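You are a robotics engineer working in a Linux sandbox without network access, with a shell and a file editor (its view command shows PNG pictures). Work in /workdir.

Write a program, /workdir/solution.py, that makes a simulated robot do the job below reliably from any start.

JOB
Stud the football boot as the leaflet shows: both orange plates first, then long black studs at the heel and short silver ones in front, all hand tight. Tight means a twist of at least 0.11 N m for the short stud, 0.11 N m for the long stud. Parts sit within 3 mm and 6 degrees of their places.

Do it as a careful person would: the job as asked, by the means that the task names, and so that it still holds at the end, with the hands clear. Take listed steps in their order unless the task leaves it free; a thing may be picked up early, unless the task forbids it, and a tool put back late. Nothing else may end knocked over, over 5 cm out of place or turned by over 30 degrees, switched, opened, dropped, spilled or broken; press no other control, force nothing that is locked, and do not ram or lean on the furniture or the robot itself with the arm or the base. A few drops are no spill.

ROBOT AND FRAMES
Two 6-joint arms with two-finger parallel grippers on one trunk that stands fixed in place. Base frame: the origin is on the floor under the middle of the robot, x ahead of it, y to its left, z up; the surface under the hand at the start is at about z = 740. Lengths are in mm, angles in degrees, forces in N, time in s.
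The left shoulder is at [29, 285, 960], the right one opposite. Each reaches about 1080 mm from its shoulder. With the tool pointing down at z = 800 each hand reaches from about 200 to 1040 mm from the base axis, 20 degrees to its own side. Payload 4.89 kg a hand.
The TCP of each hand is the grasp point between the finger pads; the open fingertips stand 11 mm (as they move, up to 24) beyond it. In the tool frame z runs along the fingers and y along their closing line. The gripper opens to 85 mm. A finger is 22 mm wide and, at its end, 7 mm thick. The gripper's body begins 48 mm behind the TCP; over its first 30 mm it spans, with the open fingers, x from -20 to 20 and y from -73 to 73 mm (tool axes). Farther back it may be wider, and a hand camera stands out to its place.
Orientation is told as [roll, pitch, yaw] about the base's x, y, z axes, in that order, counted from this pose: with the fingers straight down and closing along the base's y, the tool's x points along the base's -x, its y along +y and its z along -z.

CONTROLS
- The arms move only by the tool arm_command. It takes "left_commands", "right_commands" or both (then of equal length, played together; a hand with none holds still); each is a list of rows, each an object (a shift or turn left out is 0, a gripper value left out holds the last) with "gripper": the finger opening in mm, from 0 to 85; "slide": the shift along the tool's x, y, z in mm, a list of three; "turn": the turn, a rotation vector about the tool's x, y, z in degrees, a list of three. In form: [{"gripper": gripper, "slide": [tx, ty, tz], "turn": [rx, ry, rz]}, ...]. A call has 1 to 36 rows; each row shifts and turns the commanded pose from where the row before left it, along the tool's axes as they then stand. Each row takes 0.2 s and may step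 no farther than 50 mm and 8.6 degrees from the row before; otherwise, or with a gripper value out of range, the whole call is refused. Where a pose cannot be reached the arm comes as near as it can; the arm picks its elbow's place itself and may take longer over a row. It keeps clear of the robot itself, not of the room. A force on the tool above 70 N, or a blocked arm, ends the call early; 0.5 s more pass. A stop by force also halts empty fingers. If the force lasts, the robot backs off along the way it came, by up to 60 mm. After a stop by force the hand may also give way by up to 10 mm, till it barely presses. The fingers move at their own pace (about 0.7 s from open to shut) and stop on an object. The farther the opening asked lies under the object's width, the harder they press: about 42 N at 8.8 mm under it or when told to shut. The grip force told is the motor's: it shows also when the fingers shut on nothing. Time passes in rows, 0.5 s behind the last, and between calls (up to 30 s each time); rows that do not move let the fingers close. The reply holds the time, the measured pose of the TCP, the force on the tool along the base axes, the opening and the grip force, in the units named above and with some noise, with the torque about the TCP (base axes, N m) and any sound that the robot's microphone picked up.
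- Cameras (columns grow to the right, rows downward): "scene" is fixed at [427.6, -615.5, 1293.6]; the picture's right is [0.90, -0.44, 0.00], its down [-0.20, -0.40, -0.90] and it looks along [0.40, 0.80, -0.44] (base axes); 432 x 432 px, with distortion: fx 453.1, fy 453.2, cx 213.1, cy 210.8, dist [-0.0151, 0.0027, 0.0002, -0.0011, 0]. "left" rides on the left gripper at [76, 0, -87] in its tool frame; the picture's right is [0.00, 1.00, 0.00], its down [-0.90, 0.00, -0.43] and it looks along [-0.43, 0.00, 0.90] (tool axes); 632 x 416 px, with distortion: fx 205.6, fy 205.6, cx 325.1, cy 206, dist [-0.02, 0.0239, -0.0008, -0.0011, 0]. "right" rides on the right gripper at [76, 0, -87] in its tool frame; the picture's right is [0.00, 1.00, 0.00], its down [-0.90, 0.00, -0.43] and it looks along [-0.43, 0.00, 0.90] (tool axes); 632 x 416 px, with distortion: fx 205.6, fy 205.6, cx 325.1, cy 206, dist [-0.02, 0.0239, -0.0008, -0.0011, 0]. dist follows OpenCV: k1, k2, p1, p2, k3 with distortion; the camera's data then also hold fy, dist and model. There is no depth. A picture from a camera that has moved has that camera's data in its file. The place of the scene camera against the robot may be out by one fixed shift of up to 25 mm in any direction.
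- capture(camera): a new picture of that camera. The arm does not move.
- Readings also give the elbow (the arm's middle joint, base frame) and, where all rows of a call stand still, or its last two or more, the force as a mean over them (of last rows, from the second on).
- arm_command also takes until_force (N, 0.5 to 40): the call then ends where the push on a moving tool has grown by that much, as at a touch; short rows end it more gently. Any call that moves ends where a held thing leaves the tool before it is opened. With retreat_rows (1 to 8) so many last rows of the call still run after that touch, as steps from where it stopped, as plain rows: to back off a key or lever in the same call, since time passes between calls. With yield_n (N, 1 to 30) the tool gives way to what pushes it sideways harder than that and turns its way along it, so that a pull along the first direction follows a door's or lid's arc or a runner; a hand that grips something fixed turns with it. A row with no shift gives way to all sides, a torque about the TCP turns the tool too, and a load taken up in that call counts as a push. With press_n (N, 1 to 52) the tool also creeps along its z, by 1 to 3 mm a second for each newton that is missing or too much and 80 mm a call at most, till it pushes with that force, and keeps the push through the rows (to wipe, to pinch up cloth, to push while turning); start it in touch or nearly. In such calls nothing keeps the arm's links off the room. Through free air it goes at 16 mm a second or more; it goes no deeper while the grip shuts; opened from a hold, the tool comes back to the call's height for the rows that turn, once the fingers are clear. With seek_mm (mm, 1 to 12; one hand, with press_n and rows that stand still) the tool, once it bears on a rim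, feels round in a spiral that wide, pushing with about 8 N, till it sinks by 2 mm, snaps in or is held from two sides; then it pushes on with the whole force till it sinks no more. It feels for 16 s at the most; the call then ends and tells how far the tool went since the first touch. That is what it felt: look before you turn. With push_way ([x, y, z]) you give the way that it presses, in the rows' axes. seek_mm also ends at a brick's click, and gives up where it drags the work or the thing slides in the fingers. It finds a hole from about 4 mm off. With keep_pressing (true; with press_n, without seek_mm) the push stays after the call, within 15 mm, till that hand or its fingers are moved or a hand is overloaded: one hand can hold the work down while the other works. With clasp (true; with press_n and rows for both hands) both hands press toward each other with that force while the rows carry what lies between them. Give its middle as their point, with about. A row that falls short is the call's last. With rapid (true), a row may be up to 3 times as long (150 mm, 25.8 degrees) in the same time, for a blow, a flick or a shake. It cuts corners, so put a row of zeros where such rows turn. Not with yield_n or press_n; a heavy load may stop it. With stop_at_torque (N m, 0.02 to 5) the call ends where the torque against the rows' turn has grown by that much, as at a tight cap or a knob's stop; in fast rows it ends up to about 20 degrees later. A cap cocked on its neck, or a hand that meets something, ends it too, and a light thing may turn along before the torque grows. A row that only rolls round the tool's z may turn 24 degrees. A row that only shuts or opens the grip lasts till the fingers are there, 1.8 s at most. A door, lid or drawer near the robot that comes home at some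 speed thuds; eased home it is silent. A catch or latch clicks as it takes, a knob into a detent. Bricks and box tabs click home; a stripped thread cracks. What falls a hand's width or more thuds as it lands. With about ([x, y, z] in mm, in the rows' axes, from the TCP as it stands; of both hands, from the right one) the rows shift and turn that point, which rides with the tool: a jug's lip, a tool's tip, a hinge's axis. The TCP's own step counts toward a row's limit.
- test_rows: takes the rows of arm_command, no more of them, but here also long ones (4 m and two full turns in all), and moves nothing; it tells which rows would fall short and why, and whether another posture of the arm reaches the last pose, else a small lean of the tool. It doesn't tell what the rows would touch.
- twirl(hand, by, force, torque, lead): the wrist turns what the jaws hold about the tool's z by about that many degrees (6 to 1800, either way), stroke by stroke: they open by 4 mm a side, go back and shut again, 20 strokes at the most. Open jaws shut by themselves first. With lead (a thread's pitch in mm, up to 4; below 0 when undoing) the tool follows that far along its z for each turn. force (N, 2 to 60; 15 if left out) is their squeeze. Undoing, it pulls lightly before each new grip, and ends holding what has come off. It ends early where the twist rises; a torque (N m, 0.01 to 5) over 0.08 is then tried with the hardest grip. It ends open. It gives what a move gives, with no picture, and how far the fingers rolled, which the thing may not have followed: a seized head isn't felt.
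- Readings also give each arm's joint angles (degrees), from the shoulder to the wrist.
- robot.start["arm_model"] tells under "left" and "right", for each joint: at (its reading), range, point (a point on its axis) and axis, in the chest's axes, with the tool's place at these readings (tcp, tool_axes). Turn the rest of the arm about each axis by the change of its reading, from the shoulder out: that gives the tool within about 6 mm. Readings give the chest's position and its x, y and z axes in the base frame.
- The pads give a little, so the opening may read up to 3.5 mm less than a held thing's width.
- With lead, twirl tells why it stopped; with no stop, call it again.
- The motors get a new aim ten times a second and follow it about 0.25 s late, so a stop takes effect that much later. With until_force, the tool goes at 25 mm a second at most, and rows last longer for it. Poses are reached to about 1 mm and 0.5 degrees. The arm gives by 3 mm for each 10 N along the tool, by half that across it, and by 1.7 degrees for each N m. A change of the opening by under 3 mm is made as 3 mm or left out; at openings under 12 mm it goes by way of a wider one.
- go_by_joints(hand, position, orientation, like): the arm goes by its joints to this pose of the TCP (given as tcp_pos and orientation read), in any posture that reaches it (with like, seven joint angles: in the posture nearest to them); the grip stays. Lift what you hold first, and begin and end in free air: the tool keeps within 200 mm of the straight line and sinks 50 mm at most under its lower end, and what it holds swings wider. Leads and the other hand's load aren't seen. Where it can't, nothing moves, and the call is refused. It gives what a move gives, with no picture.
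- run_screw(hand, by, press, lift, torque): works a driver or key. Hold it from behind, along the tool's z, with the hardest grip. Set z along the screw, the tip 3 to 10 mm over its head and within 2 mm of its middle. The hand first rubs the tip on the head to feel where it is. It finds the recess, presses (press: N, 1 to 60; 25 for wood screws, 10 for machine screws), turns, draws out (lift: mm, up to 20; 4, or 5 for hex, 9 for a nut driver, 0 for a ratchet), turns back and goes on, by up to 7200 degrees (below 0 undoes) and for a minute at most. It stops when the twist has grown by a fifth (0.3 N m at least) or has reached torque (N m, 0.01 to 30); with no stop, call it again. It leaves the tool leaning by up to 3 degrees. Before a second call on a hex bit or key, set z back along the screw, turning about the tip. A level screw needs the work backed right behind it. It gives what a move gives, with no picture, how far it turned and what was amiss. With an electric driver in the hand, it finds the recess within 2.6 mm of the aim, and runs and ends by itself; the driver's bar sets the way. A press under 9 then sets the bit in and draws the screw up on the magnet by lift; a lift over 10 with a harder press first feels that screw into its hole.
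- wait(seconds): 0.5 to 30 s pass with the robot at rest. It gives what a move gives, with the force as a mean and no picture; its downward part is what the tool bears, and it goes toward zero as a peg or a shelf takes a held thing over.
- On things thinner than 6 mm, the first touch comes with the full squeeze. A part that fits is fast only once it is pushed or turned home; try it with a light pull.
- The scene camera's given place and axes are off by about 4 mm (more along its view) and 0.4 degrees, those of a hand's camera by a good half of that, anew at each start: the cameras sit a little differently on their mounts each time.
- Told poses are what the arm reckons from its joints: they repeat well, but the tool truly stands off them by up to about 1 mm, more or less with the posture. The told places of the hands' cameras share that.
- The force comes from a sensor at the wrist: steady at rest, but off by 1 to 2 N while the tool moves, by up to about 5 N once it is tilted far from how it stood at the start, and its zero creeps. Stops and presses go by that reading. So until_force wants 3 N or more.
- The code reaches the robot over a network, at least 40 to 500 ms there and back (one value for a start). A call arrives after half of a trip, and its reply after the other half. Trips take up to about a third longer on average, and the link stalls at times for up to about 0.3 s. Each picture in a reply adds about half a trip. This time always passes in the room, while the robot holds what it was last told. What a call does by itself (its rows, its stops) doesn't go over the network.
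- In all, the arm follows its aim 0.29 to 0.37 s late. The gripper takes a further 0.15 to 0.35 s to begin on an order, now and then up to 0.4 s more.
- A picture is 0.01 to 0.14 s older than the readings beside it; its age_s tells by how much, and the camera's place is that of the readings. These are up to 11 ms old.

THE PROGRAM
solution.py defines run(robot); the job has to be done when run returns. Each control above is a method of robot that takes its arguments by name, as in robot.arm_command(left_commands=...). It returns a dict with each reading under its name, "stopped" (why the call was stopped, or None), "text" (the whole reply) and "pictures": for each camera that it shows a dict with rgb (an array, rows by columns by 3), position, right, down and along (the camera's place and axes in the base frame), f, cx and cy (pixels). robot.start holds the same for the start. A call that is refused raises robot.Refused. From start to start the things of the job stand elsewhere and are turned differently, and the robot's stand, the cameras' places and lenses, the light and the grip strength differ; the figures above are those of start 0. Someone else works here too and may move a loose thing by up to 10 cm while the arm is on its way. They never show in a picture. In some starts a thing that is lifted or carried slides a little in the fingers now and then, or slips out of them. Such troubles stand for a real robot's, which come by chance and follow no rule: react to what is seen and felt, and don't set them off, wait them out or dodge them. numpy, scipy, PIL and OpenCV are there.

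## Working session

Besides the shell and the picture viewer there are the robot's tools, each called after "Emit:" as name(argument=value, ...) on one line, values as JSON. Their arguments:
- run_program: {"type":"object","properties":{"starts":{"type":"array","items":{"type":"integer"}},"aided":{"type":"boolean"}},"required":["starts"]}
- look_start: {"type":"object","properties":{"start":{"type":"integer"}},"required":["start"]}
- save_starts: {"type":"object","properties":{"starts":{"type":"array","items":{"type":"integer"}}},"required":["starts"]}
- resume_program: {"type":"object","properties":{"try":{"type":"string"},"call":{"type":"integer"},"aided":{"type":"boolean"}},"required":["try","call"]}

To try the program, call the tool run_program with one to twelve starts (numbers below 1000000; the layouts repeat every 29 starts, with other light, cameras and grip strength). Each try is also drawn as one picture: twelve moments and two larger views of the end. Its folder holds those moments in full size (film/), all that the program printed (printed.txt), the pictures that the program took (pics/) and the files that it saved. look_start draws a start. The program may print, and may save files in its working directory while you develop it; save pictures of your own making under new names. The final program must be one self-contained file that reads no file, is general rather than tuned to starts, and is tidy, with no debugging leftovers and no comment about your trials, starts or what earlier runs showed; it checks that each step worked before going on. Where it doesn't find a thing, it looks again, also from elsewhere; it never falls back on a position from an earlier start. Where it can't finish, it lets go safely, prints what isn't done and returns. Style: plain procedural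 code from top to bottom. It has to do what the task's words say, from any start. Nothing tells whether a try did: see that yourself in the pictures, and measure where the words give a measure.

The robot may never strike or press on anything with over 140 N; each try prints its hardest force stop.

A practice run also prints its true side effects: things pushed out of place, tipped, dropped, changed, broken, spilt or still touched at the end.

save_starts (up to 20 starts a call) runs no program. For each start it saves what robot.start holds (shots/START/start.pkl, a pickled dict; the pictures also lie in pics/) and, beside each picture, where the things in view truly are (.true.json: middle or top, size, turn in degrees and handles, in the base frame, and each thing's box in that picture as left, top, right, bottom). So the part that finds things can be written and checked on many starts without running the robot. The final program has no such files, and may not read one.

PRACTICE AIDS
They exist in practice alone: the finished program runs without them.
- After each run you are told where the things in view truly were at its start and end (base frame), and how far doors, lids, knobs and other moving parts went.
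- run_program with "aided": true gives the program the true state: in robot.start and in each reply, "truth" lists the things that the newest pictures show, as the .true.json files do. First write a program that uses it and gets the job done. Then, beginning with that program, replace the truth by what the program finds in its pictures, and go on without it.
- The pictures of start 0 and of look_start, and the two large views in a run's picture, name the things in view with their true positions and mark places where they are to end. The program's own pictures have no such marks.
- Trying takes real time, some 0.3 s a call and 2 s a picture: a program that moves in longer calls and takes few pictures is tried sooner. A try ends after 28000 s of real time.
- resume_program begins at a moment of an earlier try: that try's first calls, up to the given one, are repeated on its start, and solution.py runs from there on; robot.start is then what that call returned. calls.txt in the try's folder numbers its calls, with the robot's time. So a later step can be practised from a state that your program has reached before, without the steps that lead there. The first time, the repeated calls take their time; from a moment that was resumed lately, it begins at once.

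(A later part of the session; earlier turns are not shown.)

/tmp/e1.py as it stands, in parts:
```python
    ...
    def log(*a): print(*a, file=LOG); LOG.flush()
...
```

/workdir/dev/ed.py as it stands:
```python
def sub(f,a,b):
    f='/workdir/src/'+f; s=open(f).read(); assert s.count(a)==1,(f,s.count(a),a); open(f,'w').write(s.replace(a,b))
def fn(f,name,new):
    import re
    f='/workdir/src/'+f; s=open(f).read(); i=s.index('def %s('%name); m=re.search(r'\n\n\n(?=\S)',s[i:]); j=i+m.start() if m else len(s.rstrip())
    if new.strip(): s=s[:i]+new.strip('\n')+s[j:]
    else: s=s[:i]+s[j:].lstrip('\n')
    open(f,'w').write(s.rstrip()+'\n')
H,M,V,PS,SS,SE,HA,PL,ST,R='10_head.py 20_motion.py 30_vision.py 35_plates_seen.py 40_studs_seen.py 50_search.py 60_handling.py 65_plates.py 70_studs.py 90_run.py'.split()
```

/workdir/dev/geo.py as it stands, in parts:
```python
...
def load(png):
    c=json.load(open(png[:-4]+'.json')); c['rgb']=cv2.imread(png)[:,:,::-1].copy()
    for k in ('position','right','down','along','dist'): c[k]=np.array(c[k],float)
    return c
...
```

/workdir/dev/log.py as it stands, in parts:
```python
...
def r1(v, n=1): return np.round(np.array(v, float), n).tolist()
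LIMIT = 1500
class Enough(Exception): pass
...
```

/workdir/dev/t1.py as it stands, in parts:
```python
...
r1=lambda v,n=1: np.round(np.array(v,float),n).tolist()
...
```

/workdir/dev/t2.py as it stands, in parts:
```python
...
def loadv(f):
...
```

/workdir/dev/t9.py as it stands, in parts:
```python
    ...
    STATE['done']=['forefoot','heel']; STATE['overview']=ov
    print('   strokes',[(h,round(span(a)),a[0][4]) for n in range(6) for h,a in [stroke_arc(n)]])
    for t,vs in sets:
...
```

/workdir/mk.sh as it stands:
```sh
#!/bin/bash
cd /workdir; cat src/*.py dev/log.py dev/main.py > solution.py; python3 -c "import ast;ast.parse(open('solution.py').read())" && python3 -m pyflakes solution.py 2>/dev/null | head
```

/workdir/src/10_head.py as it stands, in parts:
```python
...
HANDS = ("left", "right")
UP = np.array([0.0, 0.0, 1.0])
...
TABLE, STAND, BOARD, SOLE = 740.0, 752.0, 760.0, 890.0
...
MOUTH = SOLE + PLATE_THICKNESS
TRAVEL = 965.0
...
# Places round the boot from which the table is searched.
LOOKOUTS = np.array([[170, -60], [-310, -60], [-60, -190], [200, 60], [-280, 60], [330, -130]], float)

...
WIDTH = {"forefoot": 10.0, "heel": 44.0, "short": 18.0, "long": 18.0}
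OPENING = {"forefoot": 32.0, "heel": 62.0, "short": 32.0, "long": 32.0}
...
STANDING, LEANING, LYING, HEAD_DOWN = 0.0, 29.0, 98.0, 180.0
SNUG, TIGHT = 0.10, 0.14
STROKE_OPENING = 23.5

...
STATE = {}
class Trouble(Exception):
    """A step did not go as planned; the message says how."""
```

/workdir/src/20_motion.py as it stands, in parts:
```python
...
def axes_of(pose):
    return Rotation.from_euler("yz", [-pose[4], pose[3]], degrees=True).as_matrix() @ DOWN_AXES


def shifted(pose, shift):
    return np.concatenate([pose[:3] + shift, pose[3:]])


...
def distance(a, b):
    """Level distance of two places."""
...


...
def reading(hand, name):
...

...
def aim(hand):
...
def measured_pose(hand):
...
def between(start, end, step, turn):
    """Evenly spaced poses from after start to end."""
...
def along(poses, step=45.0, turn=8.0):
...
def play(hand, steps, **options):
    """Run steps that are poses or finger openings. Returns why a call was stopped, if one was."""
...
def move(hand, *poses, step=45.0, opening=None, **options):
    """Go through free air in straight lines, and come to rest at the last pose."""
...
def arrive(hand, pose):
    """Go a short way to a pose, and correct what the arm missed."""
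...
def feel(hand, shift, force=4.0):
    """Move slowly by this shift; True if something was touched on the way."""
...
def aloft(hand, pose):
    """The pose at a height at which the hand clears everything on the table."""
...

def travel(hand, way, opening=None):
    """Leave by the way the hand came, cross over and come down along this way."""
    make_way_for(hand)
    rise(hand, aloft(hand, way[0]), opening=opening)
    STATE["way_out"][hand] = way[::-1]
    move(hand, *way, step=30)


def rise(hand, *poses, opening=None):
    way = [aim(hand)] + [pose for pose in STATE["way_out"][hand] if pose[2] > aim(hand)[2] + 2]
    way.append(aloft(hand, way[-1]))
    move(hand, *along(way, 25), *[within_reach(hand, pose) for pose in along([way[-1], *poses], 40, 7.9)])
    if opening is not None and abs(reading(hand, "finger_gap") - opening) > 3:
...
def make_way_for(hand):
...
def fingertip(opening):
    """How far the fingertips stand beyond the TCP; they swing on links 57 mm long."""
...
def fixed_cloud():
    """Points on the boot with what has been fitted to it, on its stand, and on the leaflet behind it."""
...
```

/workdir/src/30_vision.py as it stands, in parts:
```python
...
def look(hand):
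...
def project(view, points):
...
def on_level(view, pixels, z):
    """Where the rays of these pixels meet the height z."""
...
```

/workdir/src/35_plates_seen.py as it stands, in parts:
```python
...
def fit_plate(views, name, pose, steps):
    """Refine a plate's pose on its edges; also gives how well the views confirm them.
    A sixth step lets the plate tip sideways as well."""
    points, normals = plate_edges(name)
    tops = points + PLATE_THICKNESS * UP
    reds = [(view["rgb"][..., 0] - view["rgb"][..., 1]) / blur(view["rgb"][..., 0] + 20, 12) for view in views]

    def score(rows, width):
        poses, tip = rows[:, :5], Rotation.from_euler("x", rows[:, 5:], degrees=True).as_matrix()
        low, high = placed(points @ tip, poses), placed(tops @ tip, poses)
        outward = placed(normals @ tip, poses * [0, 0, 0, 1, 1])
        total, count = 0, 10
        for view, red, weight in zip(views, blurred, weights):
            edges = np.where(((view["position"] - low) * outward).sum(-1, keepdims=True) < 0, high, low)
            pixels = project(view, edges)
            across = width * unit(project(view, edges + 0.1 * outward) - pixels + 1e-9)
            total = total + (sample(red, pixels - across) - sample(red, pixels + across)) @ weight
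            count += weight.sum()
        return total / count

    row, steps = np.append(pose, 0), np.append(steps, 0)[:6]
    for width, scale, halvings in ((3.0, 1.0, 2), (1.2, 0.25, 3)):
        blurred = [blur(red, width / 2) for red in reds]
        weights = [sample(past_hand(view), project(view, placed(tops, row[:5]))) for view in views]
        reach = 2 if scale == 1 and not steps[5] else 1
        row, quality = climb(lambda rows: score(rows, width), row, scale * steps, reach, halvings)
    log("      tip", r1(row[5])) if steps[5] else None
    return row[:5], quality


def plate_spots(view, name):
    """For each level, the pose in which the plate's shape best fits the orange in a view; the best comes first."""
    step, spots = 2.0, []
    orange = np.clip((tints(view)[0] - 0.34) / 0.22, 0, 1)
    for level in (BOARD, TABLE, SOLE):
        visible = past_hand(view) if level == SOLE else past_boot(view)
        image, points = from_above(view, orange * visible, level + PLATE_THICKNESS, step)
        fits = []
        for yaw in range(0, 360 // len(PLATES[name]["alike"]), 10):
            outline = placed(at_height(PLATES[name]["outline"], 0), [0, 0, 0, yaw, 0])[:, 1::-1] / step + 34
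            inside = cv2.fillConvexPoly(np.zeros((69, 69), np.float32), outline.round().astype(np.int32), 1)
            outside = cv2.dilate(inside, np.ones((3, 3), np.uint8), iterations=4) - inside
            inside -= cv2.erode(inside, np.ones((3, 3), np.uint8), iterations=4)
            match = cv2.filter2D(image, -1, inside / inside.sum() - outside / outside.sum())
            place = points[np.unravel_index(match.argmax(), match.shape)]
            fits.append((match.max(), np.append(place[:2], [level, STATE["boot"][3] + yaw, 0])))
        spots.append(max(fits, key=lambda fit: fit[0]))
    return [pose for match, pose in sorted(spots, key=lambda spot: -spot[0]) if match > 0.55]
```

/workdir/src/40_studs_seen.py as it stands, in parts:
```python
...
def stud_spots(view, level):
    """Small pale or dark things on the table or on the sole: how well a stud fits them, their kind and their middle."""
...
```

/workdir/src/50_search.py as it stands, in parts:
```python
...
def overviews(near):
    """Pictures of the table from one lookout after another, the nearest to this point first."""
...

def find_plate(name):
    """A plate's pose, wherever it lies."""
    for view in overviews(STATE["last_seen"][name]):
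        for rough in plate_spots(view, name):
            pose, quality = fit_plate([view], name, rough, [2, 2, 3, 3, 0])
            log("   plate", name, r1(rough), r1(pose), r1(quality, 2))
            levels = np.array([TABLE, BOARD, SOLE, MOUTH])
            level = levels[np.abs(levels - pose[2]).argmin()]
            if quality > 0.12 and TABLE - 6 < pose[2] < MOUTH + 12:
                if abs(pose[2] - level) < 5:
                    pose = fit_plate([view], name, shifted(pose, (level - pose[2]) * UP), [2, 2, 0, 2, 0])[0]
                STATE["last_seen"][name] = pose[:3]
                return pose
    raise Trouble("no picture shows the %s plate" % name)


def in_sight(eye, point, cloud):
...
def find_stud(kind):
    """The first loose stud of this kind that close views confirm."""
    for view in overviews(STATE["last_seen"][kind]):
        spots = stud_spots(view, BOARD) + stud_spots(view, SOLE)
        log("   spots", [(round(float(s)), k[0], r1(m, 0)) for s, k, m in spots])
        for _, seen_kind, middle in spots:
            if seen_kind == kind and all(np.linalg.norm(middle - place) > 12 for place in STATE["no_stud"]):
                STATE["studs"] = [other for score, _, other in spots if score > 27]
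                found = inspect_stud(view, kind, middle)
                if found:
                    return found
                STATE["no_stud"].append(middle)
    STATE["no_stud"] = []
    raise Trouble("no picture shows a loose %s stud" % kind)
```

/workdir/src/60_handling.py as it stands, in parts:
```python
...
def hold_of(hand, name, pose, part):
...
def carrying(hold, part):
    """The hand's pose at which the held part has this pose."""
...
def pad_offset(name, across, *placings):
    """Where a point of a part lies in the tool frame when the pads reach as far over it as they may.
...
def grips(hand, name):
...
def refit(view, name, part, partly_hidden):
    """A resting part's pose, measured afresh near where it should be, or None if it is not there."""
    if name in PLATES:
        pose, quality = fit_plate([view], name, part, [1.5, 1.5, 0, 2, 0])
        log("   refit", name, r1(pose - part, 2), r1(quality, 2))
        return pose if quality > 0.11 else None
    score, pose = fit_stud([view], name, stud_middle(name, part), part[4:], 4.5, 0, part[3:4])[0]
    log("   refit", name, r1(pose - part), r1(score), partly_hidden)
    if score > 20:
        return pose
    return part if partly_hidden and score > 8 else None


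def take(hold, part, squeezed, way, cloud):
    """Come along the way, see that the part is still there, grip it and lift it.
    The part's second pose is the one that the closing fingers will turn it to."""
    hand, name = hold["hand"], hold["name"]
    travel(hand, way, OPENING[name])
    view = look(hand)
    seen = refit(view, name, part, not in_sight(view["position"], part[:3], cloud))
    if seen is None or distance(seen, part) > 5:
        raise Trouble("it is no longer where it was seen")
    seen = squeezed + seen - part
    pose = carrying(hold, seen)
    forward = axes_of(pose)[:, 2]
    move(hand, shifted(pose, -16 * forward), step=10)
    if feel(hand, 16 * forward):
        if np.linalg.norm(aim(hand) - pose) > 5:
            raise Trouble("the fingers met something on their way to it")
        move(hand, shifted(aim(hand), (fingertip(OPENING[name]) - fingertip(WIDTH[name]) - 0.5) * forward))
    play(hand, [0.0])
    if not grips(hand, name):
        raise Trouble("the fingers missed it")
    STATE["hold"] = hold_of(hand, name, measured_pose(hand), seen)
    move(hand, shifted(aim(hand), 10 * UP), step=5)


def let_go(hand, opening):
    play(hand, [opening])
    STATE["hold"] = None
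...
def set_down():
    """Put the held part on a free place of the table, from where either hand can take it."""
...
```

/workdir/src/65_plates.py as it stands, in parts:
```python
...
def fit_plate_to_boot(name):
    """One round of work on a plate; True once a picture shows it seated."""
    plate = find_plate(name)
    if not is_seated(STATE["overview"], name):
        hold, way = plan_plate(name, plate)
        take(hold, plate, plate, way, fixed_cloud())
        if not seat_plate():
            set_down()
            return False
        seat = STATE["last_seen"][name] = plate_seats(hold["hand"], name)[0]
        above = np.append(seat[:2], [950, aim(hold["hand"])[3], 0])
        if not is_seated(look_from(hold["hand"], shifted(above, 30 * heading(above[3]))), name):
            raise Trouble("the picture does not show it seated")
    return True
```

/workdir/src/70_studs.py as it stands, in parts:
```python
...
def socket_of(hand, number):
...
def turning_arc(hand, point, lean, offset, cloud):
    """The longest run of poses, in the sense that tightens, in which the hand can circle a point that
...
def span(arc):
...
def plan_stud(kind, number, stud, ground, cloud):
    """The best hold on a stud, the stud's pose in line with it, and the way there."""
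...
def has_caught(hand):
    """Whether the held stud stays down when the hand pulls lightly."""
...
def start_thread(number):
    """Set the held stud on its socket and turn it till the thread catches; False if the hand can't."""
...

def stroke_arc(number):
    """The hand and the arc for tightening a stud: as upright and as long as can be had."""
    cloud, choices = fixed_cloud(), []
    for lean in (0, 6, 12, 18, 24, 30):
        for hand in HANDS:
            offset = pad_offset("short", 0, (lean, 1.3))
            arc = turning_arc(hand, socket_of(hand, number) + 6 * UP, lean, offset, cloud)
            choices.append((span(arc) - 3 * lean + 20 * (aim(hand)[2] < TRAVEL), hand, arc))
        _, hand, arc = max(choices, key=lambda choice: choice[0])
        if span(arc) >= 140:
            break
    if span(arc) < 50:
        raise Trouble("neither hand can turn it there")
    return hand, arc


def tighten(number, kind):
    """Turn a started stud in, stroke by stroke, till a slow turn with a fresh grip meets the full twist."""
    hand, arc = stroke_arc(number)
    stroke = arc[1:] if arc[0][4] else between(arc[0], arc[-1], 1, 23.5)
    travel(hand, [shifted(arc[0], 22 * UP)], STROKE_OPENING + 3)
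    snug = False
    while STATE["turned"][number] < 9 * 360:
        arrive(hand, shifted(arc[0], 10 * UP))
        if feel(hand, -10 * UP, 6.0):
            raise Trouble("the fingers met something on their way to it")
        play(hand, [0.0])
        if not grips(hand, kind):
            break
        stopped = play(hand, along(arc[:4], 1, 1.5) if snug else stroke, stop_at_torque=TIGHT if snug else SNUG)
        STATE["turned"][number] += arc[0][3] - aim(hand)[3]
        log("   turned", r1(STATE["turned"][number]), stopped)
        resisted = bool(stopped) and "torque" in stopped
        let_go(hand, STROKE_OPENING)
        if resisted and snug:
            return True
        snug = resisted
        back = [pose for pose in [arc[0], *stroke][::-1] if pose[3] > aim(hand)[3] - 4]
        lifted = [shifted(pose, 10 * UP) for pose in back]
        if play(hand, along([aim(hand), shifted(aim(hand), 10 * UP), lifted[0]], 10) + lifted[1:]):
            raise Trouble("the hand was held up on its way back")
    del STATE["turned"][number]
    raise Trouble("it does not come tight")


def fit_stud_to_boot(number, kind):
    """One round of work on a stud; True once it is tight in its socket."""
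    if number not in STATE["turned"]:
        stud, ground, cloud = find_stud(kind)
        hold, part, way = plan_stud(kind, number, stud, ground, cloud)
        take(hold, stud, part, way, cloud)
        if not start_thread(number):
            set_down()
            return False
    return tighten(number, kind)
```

```bash
cd /workdir && cat dev/t2.py | head -30; cat > dev/t10.py <<'E'
exec(open('/workdir/dev/t3.py').read())
import glob,time
rng=np.random.default_rng(0)
for run in sorted(glob.glob('runs/01[45]_start*')):
    n=None;seen=set()
    for l in open(run+'/log.txt'):
        m=re.match(r'#(\d+) capture',l)
        if m: n=int(m[1])
        m=re.match(r'   (refit|plate) (forefoot|heel)',l)
        if m and n not in seen:
            seen.add(n); name=m[2]; f=run+'/v_%03d.pkl'%n; v=loadv(f); t=[t for t in pickle.load(open(f,'rb'))['truth'] if name in t['name']]
            if not t: continue
            t=t[0]; true=np.array(t['centre']+[t['yaw']+(90 if name=='heel' else 0),0.])-[0,0,{'heel':2,'forefoot':8}[name],0,0]
            out=[]
            for dz in (-7,6):
                st=true.copy(); st[:3]=on_level(v,project(v,true[:3]),true[2]+dz)[0] if m[1]=='plate' else true[:3]+[1,-1,dz]
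                t0=time.process_time(); p,q=fit_plate([v],name,st,[1.5,1.5,2,2,4,4]); out.append((r1(p-true),round(float(q),2)))
            print(run[-8:],n,m[1],name,t['tilt'],out,round(time.process_time()-t0,1))
E
python3 dev/t10.py 2>&1 | awk '/tip/{t=t" "$2;next}{print $0, t; t=""}'
```

```text
exec(open('/workdir/dev/t1.py').read().split("if __name__")[0])
def rect(view, frame, z, half, res=0.2):
    xs=np.arange(-half[0],half[0]+1e-6,res); ys=np.arange(half[1],-half[1]-1e-6,-res)
    X,Y=np.meshgrid(xs,ys); P=placed(np.c_[X.ravel(),Y.ravel(),0*X.ravel()],[frame[0],frame[1],z,frame[3],0])
    uv=project(view,P).reshape(*X.shape,2).astype(np.float32)
    im=cv2.remap(view['rgb'],uv[...,0],uv[...,1],cv2.INTER_CUBIC).clip(0,255).astype(np.uint8)
    return im
def grid(im,half,res=0.2,step=10):
    im=im.copy()
    for x in range(-(half[0]//step)*step,half[0]+1,step):
        for y in range(-(half[1]//step)*step,half[1]+1,step):
            cv2.drawMarker(im,(int(round((x+half[0])/res)),int(round((half[1]-y)/res))),(0,255,255) if x or y else (255,0,255),0,5)
    return im
def loadv(f):
    r=pickle.load(open(f,'rb')); STATE.update(r['state']); STATE.update({'boot':np.append(STATE['boot'],0)[:5]} if 'boot' in STATE else {}); STATE['reply']=r['reply']; v=as_view(r['picture'],r['hand']); v['truth']=r['truth']; return v
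_start38 33 plate forefoot 0 [([-0.3, 0.5, 0.1, -0.4, 3.2], 0.22), ([-0.2, 0.5, 0.0, -0.4, 3.2], 0.22)] 0.9  2.2 1.8
_start38 37 refit forefoot 0 [([0.2, 0.3, -0.4, -0.4, 0.2], 0.21), ([0.2, 0.3, -0.4, -0.4, 0.2], 0.21)] 0.6  0.0 0.0
_start38 44 refit forefoot 0 [([0.1, -0.2, 0.1, 0.5, -0.8], 0.25), ([0.1, -0.2, 0.1, 0.5, -0.8], 0.25)] 0.7  0.8 0.8
_start38 48 refit forefoot 0 [([0.1, 0.2, 0.2, 0.4, -0.5], 0.24), ([0.1, 0.2, 0.2, 0.4, -0.5], 0.24)] 0.6  1.0 1.0
_start38 52 refit forefoot 0 [([0.2, 0.2, -0.1, 0.5, -0.5], 0.23), ([0.2, 0.2, -0.1, 0.5, -0.5], 0.23)] 0.6  1.0 1.0
_start38 62 plate heel 0 [([2.7, -1.4, -5.2, 0.2, 6.5], 0.22), ([0.2, -0.9, 2.5, -0.2, 0.5], 0.22)] 0.3  9.5 6.0
_start38 66 refit heel 0 [([1.6, -0.1, -0.5, -0.2, 0.5], 0.22), ([1.5, -0.1, -0.4, -0.4, 0.8], 0.22)] 0.4  0.0 1.2
_start38 73 refit heel 1 [([1.4, 0.2, -0.8, 0.4, 0.0], 0.19), ([1.4, 0.2, -0.8, 0.4, 0.0], 0.19)] 0.4  0.8 0.8
_start58 33 plate forefoot 0 [([-1.2, 0.6, 1.8, 0.0, 1.5], 0.19), ([-1.3, 0.6, 1.8, 0.0, 1.5], 0.19)] 0.6  3.5 3.5
_start58 37 refit forefoot 0 [([-0.6, 0.3, -0.6, 0.2, 0.5], 0.19), ([-0.6, 0.3, -0.6, 0.2, 0.5], 0.19)] 0.7  -0.8 -0.8
_start58 44 refit forefoot 0 [([-0.7, 0.1, -0.5, 0.2, -0.2], 0.21), ([-0.7, 0.1, -0.5, 0.2, -0.2], 0.21)] 0.6  1.2 1.2
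_start58 49 refit forefoot 0 [([-0.5, -0.3, -1.0, 0.5, -1.0], 0.2), ([-0.5, -0.3, -1.0, 0.5, -1.0], 0.2)] 0.6  0.5 0.5
_start58 53 refit forefoot 0 [([-0.3, 0.3, -0.8, 0.5, -0.8], 0.2), ([-0.3, 0.3, -0.8, 0.5, -0.8], 0.2)] 0.6  0.5 0.5
_start58 63 plate heel 0 [([0.6, -0.7, -2.2, 0.5, 1.5], 0.2), ([-3.3, 0.8, 7.0, -0.5, -3.0], 0.2)] 0.3  -2.0 -5.0
_start58 67 refit heel 0 [([-0.1, -0.2, 0.5, 0.0, 1.0], 0.19), ([-0.1, -0.2, 0.5, 0.0, 1.0], 0.19)] 0.4  3.0 3.0
_start58 80 plate heel 0 [([-1.2, -0.5, 3.5, -0.8, -1.0], 0.36), ([-1.8, -0.7, 6.0, 0.0, -4.0], 0.36)] 0.4  -0.5 -6.5
_start58 84 refit heel 0 [([-1.0, 0.6, 1.6, 0.0, -1.2], 0.3), ([-1.0, 0.6, 1.6, 0.0, -1.2], 0.3)] 0.3  -0.2 -0.2
_start58 91 refit heel 0 [([0.2, 0.1, -1.5, 0.5, 0.0], 0.18), ([0.2, 0.1, -1.5, 0.5, 0.0], 0.18)] 0.3  0.0 0.0
_start60 303 plate forefoot 0 [([-1.6, -0.9, 1.4, 0.0, 0.8], 0.21), ([-1.7, -0.9, 1.8, 0.0, 0.5], 0.21)] 0.7  3.2 3.5
_start60 307 refit forefoot 0 [([-0.7, -1.5, -0.1, 0.1, 0.2], 0.22), ([-0.7, -1.5, -0.1, 0.1, 0.2], 0.22)] 0.7  -0.2 -0.2
_start60 314 refit forefoot 0 [([-1.1, -0.9, 0.4, -0.1, 0.0], 0.25), ([-1.1, -0.9, 0.4, -0.1, -0.2], 0.25)] 0.7  1.0 1.0
_start60 319 refit forefoot 0 [([-1.3, -0.5, 0.2, 0.0, -0.5], 0.22), ([-1.5, -0.5, 0.1, 0.0, -0.5], 0.22)] 0.6  0.5 -0.8
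_start60 323 refit forefoot 0 [([-1.3, -0.9, -0.6, -0.1, -0.2], 0.22), ([-1.3, -0.9, -0.6, -0.1, -0.2], 0.22)] 0.7  0.5 0.5
_start60 333 plate heel 0 [([2.9, -0.0, -6.4, 0.4, 3.8], 0.22), ([-1.6, -0.9, 3.5, 0.0, -1.0], 0.22)] 0.4  3.8 2.0
_start60 337 refit heel 0 [([0.4, -0.6, 0.0, 0.2, 1.0], 0.2), ([0.4, -0.6, 0.0, 0.2, 1.0], 0.2)] 0.3  0.0 0.0
_start60 344 refit heel 0 [([0.4, -0.8, -0.5, 0.0, 0.5], 0.2), ([0.4, -0.8, -0.5, 0.0, 0.5], 0.2)] 0.4  0.0 0.0
_start69 33 plate forefoot 0 [([-0.6, 0.0, 1.1, 0.1, 1.0], 0.18), ([-0.7, -0.1, 0.5, 0.0, 1.0], 0.18)] 0.5  -3.2 -3.0
_start69 38 refit forefoot 0 [([-0.3, 1.0, 0.4, -0.2, 0.5], 0.18), ([-0.3, 1.0, 0.4, -0.2, 0.5], 0.18)] 0.6  0.2 0.2
_start69 45 refit forefoot 0 [([-0.4, 0.7, 0.4, 0.0, 1.0], 0.24), ([-0.4, 0.7, 0.4, 0.0, 1.0], 0.24)] 0.7  -0.8 -0.8
_start69 56 plate heel 0 [([0.9, -0.8, -0.6, 0.8, 3.2], 0.18), ([0.1, -0.5, 2.8, 0.2, -1.5], 0.18)] 0.3  -1.8 5.5
_start69 60 refit heel 0 [([0.7, -0.1, -0.4, 0.1, 0.8], 0.19), ([0.7, -0.1, -0.4, 0.1, 0.8], 0.19)] 0.4  -0.8 -0.8
_start69 67 refit heel 0 [([-0.8, -0.2, -0.8, 0.2, 0.5], 0.23), ([-0.5, -0.2, 0.0, 0.2, -0.5], 0.23)] 0.4  0.2 0.5
_start58 33 plate forefoot 0 [([-1.3, 0.5, 0.6, 0.0, 2.8], 0.19), ([-1.4, 0.6, 2.0, 0.0, 2.0], 0.19)] 0.4  3.2 4.0
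_start58 37 refit forefoot 0 [([-0.4, 0.2, -0.2, 0.1, 0.0], 0.19), ([-0.4, 0.2, -0.2, 0.1, 0.0], 0.19)] 0.5  0.2 0.2
_start58 54 plate heel 0 [([1.3, -0.8, -3.8, 0.5, 2.0], 0.2), ([-2.9, 0.9, 6.0, -0.5, -2.0], 0.2)] 0.2  7.5 -4.0
_start58 58 refit heel 0 [([0.1, 0.7, 0.8, 0.2, 0.5], 0.19), ([0.1, 0.7, 0.8, 0.2, 0.5], 0.19)] 0.4  -0.5 -0.5
_start58 71 plate heel 0 [([-0.7, -1.3, 3.4, -0.2, -1.0], 0.36), ([-2.0, -2.1, 9.0, 0.5, -4.0], 0.36)] 0.4  -6.0 3.0
_start58 75 refit heel 0 [([-0.9, 0.1, 1.9, 0.2, -1.5], 0.3), ([-0.9, 0.1, 1.9, 0.2, -1.5], 0.3)] 0.4  -0.8 -0.8
_start58 84 plate heel 0 [([-0.1, -1.0, 5.0, 0.0, -4.0], 0.36), ([-0.2, -1.1, 6.0, 0.0, -5.0], 0.36)] 0.4  -6.0 -7.0
_start58 89 refit heel 0 [([0.2, 0.1, 2.0, -0.2, -1.5], 0.3), ([0.2, 0.1, 2.0, -0.2, -1.5], 0.3)] 0.3  -0.5 -0.5
_start58 98 plate heel 0 [([-0.7, -1.2, 3.2, -1.5, 4.5], 0.36), ([-1.4, -1.3, 6.0, -0.5, -3.0], 0.36)] 0.4  2.5 0.0
_start58 103 refit heel 0 [([-0.7, 0.5, 2.0, 0.2, -1.5], 0.3), ([-0.7, 0.5, 2.0, 0.2, -1.5], 0.3)] 0.3  0.0 0.0
_start60 33 plate forefoot 0 [([-1.6, -0.9, 1.2, 0.0, 0.5], 0.21), ([-1.7, -0.9, 2.0, 0.2, -0.5], 0.21)] 0.9  2.5 3.0
_start60 37 refit forefoot 0 [([-1.1, -1.5, -0.1, 0.0, 0.2], 0.22), ([-1.1, -1.5, -0.1, 0.0, 0.2], 0.22)] 0.7  0.0 0.0
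_start60 50 plate forefoot 12 [([-2.9, -0.8, 2.9, 0.0, 3.8], 0.21), ([-2.9, -0.8, 2.8, 0.0, 4.0], 0.21)] 0.6  14.2 14.0
_start60 54 refit forefoot 12 [([-2.0, -1.6, -0.2, 0.2, 2.5], 0.21), ([-2.0, -1.6, -0.2, 0.2, 2.5], 0.21)] 0.6  10.0 10.0
_start60 61 plate forefoot 12 [([-2.5, -0.9, 1.2, -0.2, 4.0], 0.21), ([-2.9, -0.9, 2.8, 0.0, 4.0], 0.21)] 0.6  13.0 14.0
_start60 65 refit forefoot 12 [([-2.0, -1.5, -0.4, 0.1, 2.5], 0.21), ([-2.0, -1.5, -0.4, 0.1, 2.5], 0.21)] 0.7  10.0 10.0
_start60 72 plate forefoot 12 [([-3.6, -1.1, 2.2, 0.0, 3.5], 0.21), ([-3.7, -1.0, 2.5, 0.0, 3.0], 0.21)] 0.8  13.5 14.0
_start60 76 refit forefoot 12 [([-2.7, -1.5, 0.0, 0.2, 2.5], 0.21), ([-2.7, -1.5, 0.0, 0.2, 2.5], 0.21)] 0.8  10.2 10.2
_start60 83 plate forefoot 12 [([-4.0, -0.9, 3.5, 0.0, 3.0], 0.2), ([-3.8, -0.8, 3.2, 0.0, 3.0], 0.2)] 0.7  13.0 13.0
_start60 87 refit forefoot 12 [([-2.6, -1.6, -0.2, 0.2, 2.5], 0.21), ([-2.6, -1.6, -0.2, 0.2, 2.5], 0.21)] 0.6  9.5 9.5
_start60 94 plate forefoot 12 [([-3.6, -1.1, 4.9, 0.0, 3.0], 0.2), ([-2.9, -1.2, 1.8, 0.0, 3.0], 0.21)] 0.6  13.8 12.5
_start60 98 refit forefoot 12 [([-2.8, -1.6, -0.4, 0.2, 2.5], 0.21), ([-2.8, -1.6, -0.4, 0.2, 2.5], 0.21)] 0.8  9.8 9.8
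_start60 117 plate heel 0 [([3.1, -0.1, -6.8, 0.8, 3.5], 0.22), ([-1.9, -1.2, 4.0, 0.2, -1.5], 0.22)] 0.4  2.5 2.0
_start60 121 refit heel 0 [([0.4, -0.2, 0.0, 0.2, 0.0], 0.2), ([0.4, -0.2, 0.0, 0.2, 0.0], 0.2)] 0.4  0.0 0.0
_start69 33 plate forefoot 0 [([-0.6, -0.1, 1.4, 0.1, 1.0], 0.18), ([-0.7, -0.1, 1.0, 0.0, 1.0], 0.18)] 0.5  -2.8 -3.0
_start69 38 refit forefoot 0 [([-0.9, 0.9, 0.6, -0.1, 1.0], 0.19), ([-0.9, 0.9, 0.6, -0.1, 1.0], 0.19)] 0.6  -0.2 -0.2
_start69 56 plate heel 0 [([1.1, -2.0, -1.8, 1.0, 8.0], 0.18), ([-0.1, -0.7, 2.8, 0.0, 0.5], 0.18)] 0.4  18.0 -4.5
_start69 60 refit heel 0 [([0.7, -0.2, 0.2, 0.1, -0.2], 0.19), ([0.7, -0.2, 0.2, 0.1, -0.2], 0.19)] 0.4  -0.2 -0.2
```

```bash
cd /workdir && cat > /tmp/p2.py <<'E'
exec(open('dev/ed.py').read())
sub(PS,'''    log("      tip", r1(row[5])) if steps[5] else None\n''','')
sub(PS,'''def plate_spots(''','''def locate_plate(view, name, rough, doubt):
    """A resting plate's pose in a view, and how well it shows. It is taken to lie flat on
    the nearest surface where that is within this doubt about its height."""
    pose, quality = fit_plate([view], name, rough, [1.5, 1.5, 2, 2, 4, 4])
    level = min((TABLE, BOARD, SOLE, MOUTH), key=lambda level: abs(level - pose[2]))
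    log("   plate", name, r1(rough), r1(pose), r1(quality, 2))
    if abs(pose[2] - level) < doubt and abs(pose[4]) < 2 * doubt:
        pose = fit_plate([view], name, np.append(pose[:2], [level, pose[3], 0]), [1.5, 1.5, 0, 2, 0, 4])[0]
    return pose, quality


def plate_spots(''')
fn(SE,'find_plate','''def find_plate(name):
    """A plate's pose, wherever it lies."""
    for view in overviews(STATE["last_seen"][name]):
        for rough in plate_spots(view, name):
            pose, quality = locate_plate(view, name, rough, 9)
            if quality > 0.12 and TABLE <= pose[2] < MOUTH + 15:
                STATE["last_seen"][name] = pose[:3]
                return pose * [1, 1, 1, 1, 0]
    raise Trouble("no picture shows the %s plate" % name)
''')
sub(HA,'''        pose, quality = fit_plate([view], name, part, [1.5, 1.5, 0, 2, 0])
''','''        pose, quality = locate_plate(view, name, part, 3.5)
''')
fn(HA,'take','''def take(hold, part, squeezed, way, cloud):
    """Come along the way, see that the part is still there, and grip it.
    The part's second pose is the one that the closing fingers will turn it to."""
    hand, name = hold["hand"], hold["name"]
    travel(hand, way, OPENING[name])
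    view = look(hand)
    seen = refit(view, name, part, not in_sight(view["position"], part[:3], cloud))
    if seen is None or distance(seen, part) > 7:
        raise Trouble("it is no longer where it was seen")
    seen = squeezed + seen - part
    pose = carrying(hold, np.append(seen[:4], squeezed[4]))
    forward = axes_of(pose)[:, 2]
    move(hand, shifted(pose, -16 * forward), step=10)
    if feel(hand, 16 * forward):
        if np.linalg.norm(aim(hand) - pose) > 7:
            raise Trouble("the fingers met something on their way to it")
        move(hand, shifted(aim(hand), (fingertip(OPENING[name]) - fingertip(WIDTH[name]) - 0.5) * forward))
    play(hand, [0.0])
    if not grips(hand, name):
        raise Trouble("the fingers missed it")
    STATE["hold"] = hold_of(hand, name, measured_pose(hand), seen)


def lift(hand):
    move(hand, shifted(aim(hand), 10 * UP), step=5)
''')
sub(PL,'''        take(hold, plate, plate, way, fixed_cloud())
''','''        take(hold, plate, plate, way, fixed_cloud())
        lift(hold["hand"])
''')
fn(M,'travel','''def travel(hand, way, opening=None):
    """Leave by the way the hand came, cross over and come down along this way.
    Among the things on the table the hand goes slowly, and stops at a touch."""
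    make_way_for(hand)
    rise(hand, aloft(hand, way[0]), opening=opening)
    STATE["way_out"][hand] = way[::-1]
    poses = along([aim(hand), *way], 15)
    low = [pose for pose in poses if pose[2] < min(way[-1][2] + 45, BOARD + 95)]
    move(hand, *poses[:len(poses) - len(low)][::-2][::-1])
    if low:
        move(hand, *low, until_force=12.0)
''')
sub(H,'''SNUG, TIGHT = 0.10, 0.14
''','''SNUG, TIGHT, FIRM = 0.08, 0.115, 0.17
''')
fn(ST,'stroke_arc','''def stroke_arc(number):
    """The hand and the arc for tightening a stud by its flange: as upright and as long as can be had."""
    cloud, choices = fixed_cloud(), []
    for lean in (0, 6, 12, 18, 24, 30):
        for hand in HANDS:
            offset = pad_offset("short", 0, (lean, 1.4))
            arc = turning_arc(hand, socket_of(hand, number) + 3 * UP, lean, offset, cloud)
            choices.append((span(arc) - 3 * lean + 20 * (aim(hand)[2] < TRAVEL), hand, arc))
        _, hand, arc = max(choices, key=lambda choice: choice[0])
        if span(arc) >= 140:
            break
    if span(arc) < 50:
        raise Trouble("neither hand can turn it there")
    return hand, arc


def twist_on(hand, point):
    """The torque in N m that the hand feels about an upright line through this point."""
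    lever = (reading(hand, "tcp_pos") - point) / 1000
    return (reading(hand, "ft_torque") + np.cross(lever, reading(hand, "ft_force")))[2]


def measured_turn(hand, arc, socket, idle):
    """Turn a snug stud in small steps till the twist is firm or the pads slide, and let go.
    Gives the twist that the stud bore over the last steps."""
    twists, steps = [], along(arc[:8], 1, 2.7)
    for first in range(0, len(steps), 2):
        play(hand, steps[first:first + 2])
        twists.append(twist_on(hand, socket))
        if len(twists) >= 4 and np.mean(twists[-4:]) - idle > FIRM:
            break
    let_go(hand, STROKE_OPENING)
    log("   twists", r1(twists, 2), r1(idle, 3), r1(twist_on(hand, socket), 3))
    return np.mean(twists[-4:]) - (idle + twist_on(hand, socket)) / 2
''')
fn(ST,'tighten','''def tighten(number, kind):
    """Turn a started stud in, stroke by stroke, till a measured turn shows that it bears the full twist."""
    hand, arc = stroke_arc(number)
    socket = socket_of(hand, number)
    stroke = arc[1:] if arc[0][4] else between(arc[0], arc[-1], 1, 23.5)
    travel(hand, [shifted(arc[0], 24 * UP)], STROKE_OPENING + 3)
    snug, limit = False, STATE["turned"][number] + 6 * 360
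    while STATE["turned"][number] < limit:
        arrive(hand, shifted(arc[0], 10 * UP))
        if feel(hand, -10 * UP, 5.0):
            if aim(hand)[2] > arc[0][2] + 2.5:
                raise Trouble("the fingers met something on their way to it")
            arc, stroke = ([shifted(pose, 0.8 * UP) for pose in poses] for poses in (arc, stroke))
            continue
        idle = twist_on(hand, socket)
        play(hand, [0.0])
        if not grips(hand, kind):
            break
        if snug:
            twist = measured_turn(hand, arc, socket, idle)
            if twist >= TIGHT:
                print("The %s stud in socket %d bears %.2f N m." % (kind, number + 1, twist))
                return True
            snug, limit = twist > SNUG / 2, limit - 200
        else:
            snug = bool(play(hand, stroke, stop_at_torque=SNUG))
            let_go(hand, STROKE_OPENING)
        STATE["turned"][number] += arc[0][3] - aim(hand)[3]
        log("   turned", r1(STATE["turned"][number]), snug)
        back = [pose for pose in [arc[0], *stroke][::-1] if pose[3] > aim(hand)[3] - 4]
        lifted = [shifted(pose, 10 * UP) for pose in back]
        if play(hand, along([aim(hand), shifted(aim(hand), 10 * UP), lifted[0]], 10) + lifted[1:]):
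            raise Trouble("the hand was held up on its way back")
    del STATE["turned"][number]
    raise Trouble("it does not come tight")
''')
fn(ST,'fit_stud_to_boot','''def fit_stud_to_boot(number, kind):
    """One round of work on a stud; True once it is tight in its socket."""
    if number not in STATE["turned"]:
        stud, ground, cloud = find_stud(kind)
        hold, part, way = plan_stud(kind, number, stud, ground, cloud)
        take(hold, stud, part, way, cloud)
        if np.linalg.norm(stud[:3] - socket_of(hold["hand"], number)) < 7 and has_caught(hold["hand"]):
            STATE["turned"][number] = 0.0
            let_go(hold["hand"], STROKE_OPENING + 3)
        else:
            lift(hold["hand"])
            if not start_thread(number):
                set_down()
                return False
    return tighten(number, kind)
''')
sub(SE,'stud_spots(view, BOARD) + stud_spots(view, SOLE)','stud_spots(view, SOLE) + stud_spots(view, BOARD)')
sub(H,'[-280, 60], [330, -130]]','[-280, 60], [330, -130], [-60, 20]]')
sub(ST,'''            if twist >= TIGHT:
''','''            log("   twist", r1(twist, 3), r1(STATE["turned"][number]))
            if twist >= TIGHT:
''')
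E
python3 /tmp/p2.py && ./mk.sh && cat dev/t9.py | head -30; cat v/truth.txt | cut -c1-200 | head -35
```

```text
exec(open('/workdir/dev/t3.py').read())
for r in sorted(glob.glob('runs/013_*')):
    sets=stud_sets(r); ov=loadv(r+'/v_014.pkl'); B=STATE['boot']
    STATE.update(done=[],turned={},boots={h:B for h in HANDS},overview=ov,); STATE["studs"]=[m for s,k,m in stud_spots(ov,BOARD) if s>27]
    print(r,B)
    po=loadv(r+'/v_007.pkl'); STATE['boot']=B
    for name in PLATES:
        p=fit_plate([po],name,plate_spots(po,name)[0],[2,2,0,3,0])[0]; p[2]=760; STATE['overview']=po
        t0=time.time(); h,w=plan_plate(name,p); print('  ',name,h,bool(way_to_seat(h,fixed_cloud())),'%.1fs'%(time.time()-t0))
    STATE['done']=['forefoot','heel']; STATE['overview']=ov
    print('   strokes',[(h,round(span(a)),a[0][4]) for n in range(6) for h,a in [stroke_arc(n)]])
    for t,vs in sets:
        kind=t['name'].split()[0]; close_views=lambda *a: vs; t0=time.time()
        f=inspect_stud(ov,kind,np.array(t['centre']))
        if f:
            h,p,w=plan_stud(kind,5 if kind=='short' else 0,*f); print('      ->',f[1],h,round(span(starting_arc(h,5 if kind=='short' else 0,fixed_cloud()))),'%.1fs'%(time.time()-t0))
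    print('   free',np.array(free_places()[:2]).tolist())
0 [533.2, 174.1, 1136.5] [569.1, -201.9, 1126.9] [ 427.6 -615.5 1293.6]
     forefoot plate [739.0, 244.0, 768.0] [90.0, 83.0, 16.0] -87.0 0 [760.0, 776.0]
     heel plate [842.0, 251.0, 762.0] [44.0, 66.0, 5.0] -87.0 0 [760.0, 765.0]
     long stud [736.0, -110.0, 768.0] [19.0, 19.0, 24.0] -101.0 0 [756.0, 780.0]
     long stud [779.0, -169.0, 768.0] [19.0, 19.0, 24.0] -101.0 0 [756.0, 780.0]
     short stud [727.0, -159.0, 765.0] [19.0, 19.0, 19.0] -101.0 0 [756.0, 775.0]
     short stud [746.0, -61.0, 765.0] [19.0, 19.0, 19.0] -101.0 0 [756.0, 775.0]
     short stud [789.0, -120.0, 765.0] [19.0, 19.0, 19.0] -101.0 0 [756.0, 775.0]
     short stud [897.0, -141.0, 750.0] [19.0, 19.0, 19.0] 120.0 0 [740.0, 759.0]
     stud holder [763.0, -115.0, 750.0] [150.0, 100.0, 20.0] -101.0 0 [740.0, 760.0]
1 [543.6, 393.1, 1116.8] [546.7, -122.3, 1100.0] [ 335.6  958.2 1194.5]
     forefoot plate [812.0, 530.0, 768.0] [90.0, 83.0, 16.0] -107.0 0 [760.0, 776.0]
     heel plate [911.0, 501.0, 762.0] [44.0, 66.0, 5.0] -107.0 0 [760.0, 765.0]
     long stud [726.0, 27.0, 768.0] [19.0, 19.0, 24.0] -72.0 0 [756.0, 780.0]
     long stud [793.0, -4.0, 768.0] [19.0, 19.0, 24.0] -72.0 0 [756.0, 780.0]
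     short stud [711.0, 75.0, 765.0] [19.0, 19.0, 19.0] -72.0 0 [756.0, 775.0]
     short stud [741.0, -20.0, 765.0] [19.0, 19.0, 19.0] -72.0 0 [756.0, 775.0]
     short stud [778.0, 44.0, 765.0] [19.0, 19.0, 19.0] -72.0 0 [756.0, 775.0]
     short stud [907.0, 110.0, 750.0] [19.0, 19.0, 19.0] 22.0 0 [740.0, 759.0]
     stud holder [752.0, 35.0, 750.0] [150.0, 100.0, 20.0] -72.0 0 [740.0, 760.0]
2 [628.5, 394.3, 1099.3] [513.1, -224.7, 1164.8] [ 120.9 -487.1 1141.5]
     forefoot plate [797.0, 382.0, 768.0] [90.0, 83.0, 16.0] -67.0 0 [760.0, 776.0]
     heel plate [891.0, 423.0, 762.0] [44.0, 66.0, 5.0] -67.0 0 [760.0, 765.0]
     long stud [763.0, -103.0, 768.0] [19.0, 19.0, 24.0] -59.0 0 [756.0, 780.0]
     long stud [835.0, -118.0, 768.0] [19.0, 19.0, 24.0] -59.0 0 [756.0, 780.0]
     plate rest [838.0, 400.0, 750.0] [110.0, 200.0, 20.0] -67.0 0 [740.0, 760.0]
     short stud [737.0, -60.0, 765.0] [19.0, 19.0, 19.0] -59.0 0 [756.0, 775.0]
     short stud [789.0, -146.0, 765.0] [19.0, 19.0, 19.0] -59.0 0 [756.0, 775.0]
     short stud [809.0, -75.0, 765.0] [19.0, 19.0, 19.0] -59.0 0 [756.0, 775.0]
     short stud [841.0, 4.0, 749.0] [19.0, 19.0, 19.0] 120.0 97 [737.0, 761.0]
3 [578.5, 169.6, 1092.5] [561.2, -237.2, 1105.4] [ 300.1 -602.3 1282.9]
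     forefoot plate [715.0, 213.0, 768.0] [90.0, 83.0, 16.0] -64.0 0 [760.0, 776.0]
     heel plate [807.0, 259.0, 762.0] [44.0, 66.0, 5.0] -64.0 0 [760.0, 765.0]
     long stud [748.0, -173.0, 768.0] [19.0, 19.0, 24.0] -118.0 0 [756.0, 780.0]
     long stud [821.0, -268.0, 748.0] [19.0, 19.0, 24.0] -164.0 100 [735.0, 761.0]
```

```bash
cd /workdir && cat > /tmp/p3.py <<'E'
exec(open('dev/ed.py').read())
sub(M,'''    poses = along([aim(hand), *way], 15)
''','''    poses = along([aim(hand), *way], 25)
''')
sub(M,'''[:len(poses) - len(low)][::-2][::-1])''','''[:len(poses) - len(low)])''')
sub(M,'''min(way[-1][2] + 45, BOARD + 95)''','''min(way[-1][2] + 30, BOARD + 80)''')
E
python3 /tmp/p3.py; sed -i 's/^LIMIT = 1500/LIMIT = 1600/' dev/log.py; ./mk.sh; python3 dev/t9.py 2>&1 | grep -E "strokes|Error|Trace"
```

```text
   strokes [('left', 328, np.float64(0.0)), ('left', 328, np.float64(0.0)), ('left', 328, np.float64(0.0)), ('left', 328, np.float64(0.0)), ('left', 281, np.float64(0.0)), ('left', 102, np.float64(6.0))]
Traceback (most recent call last):
```

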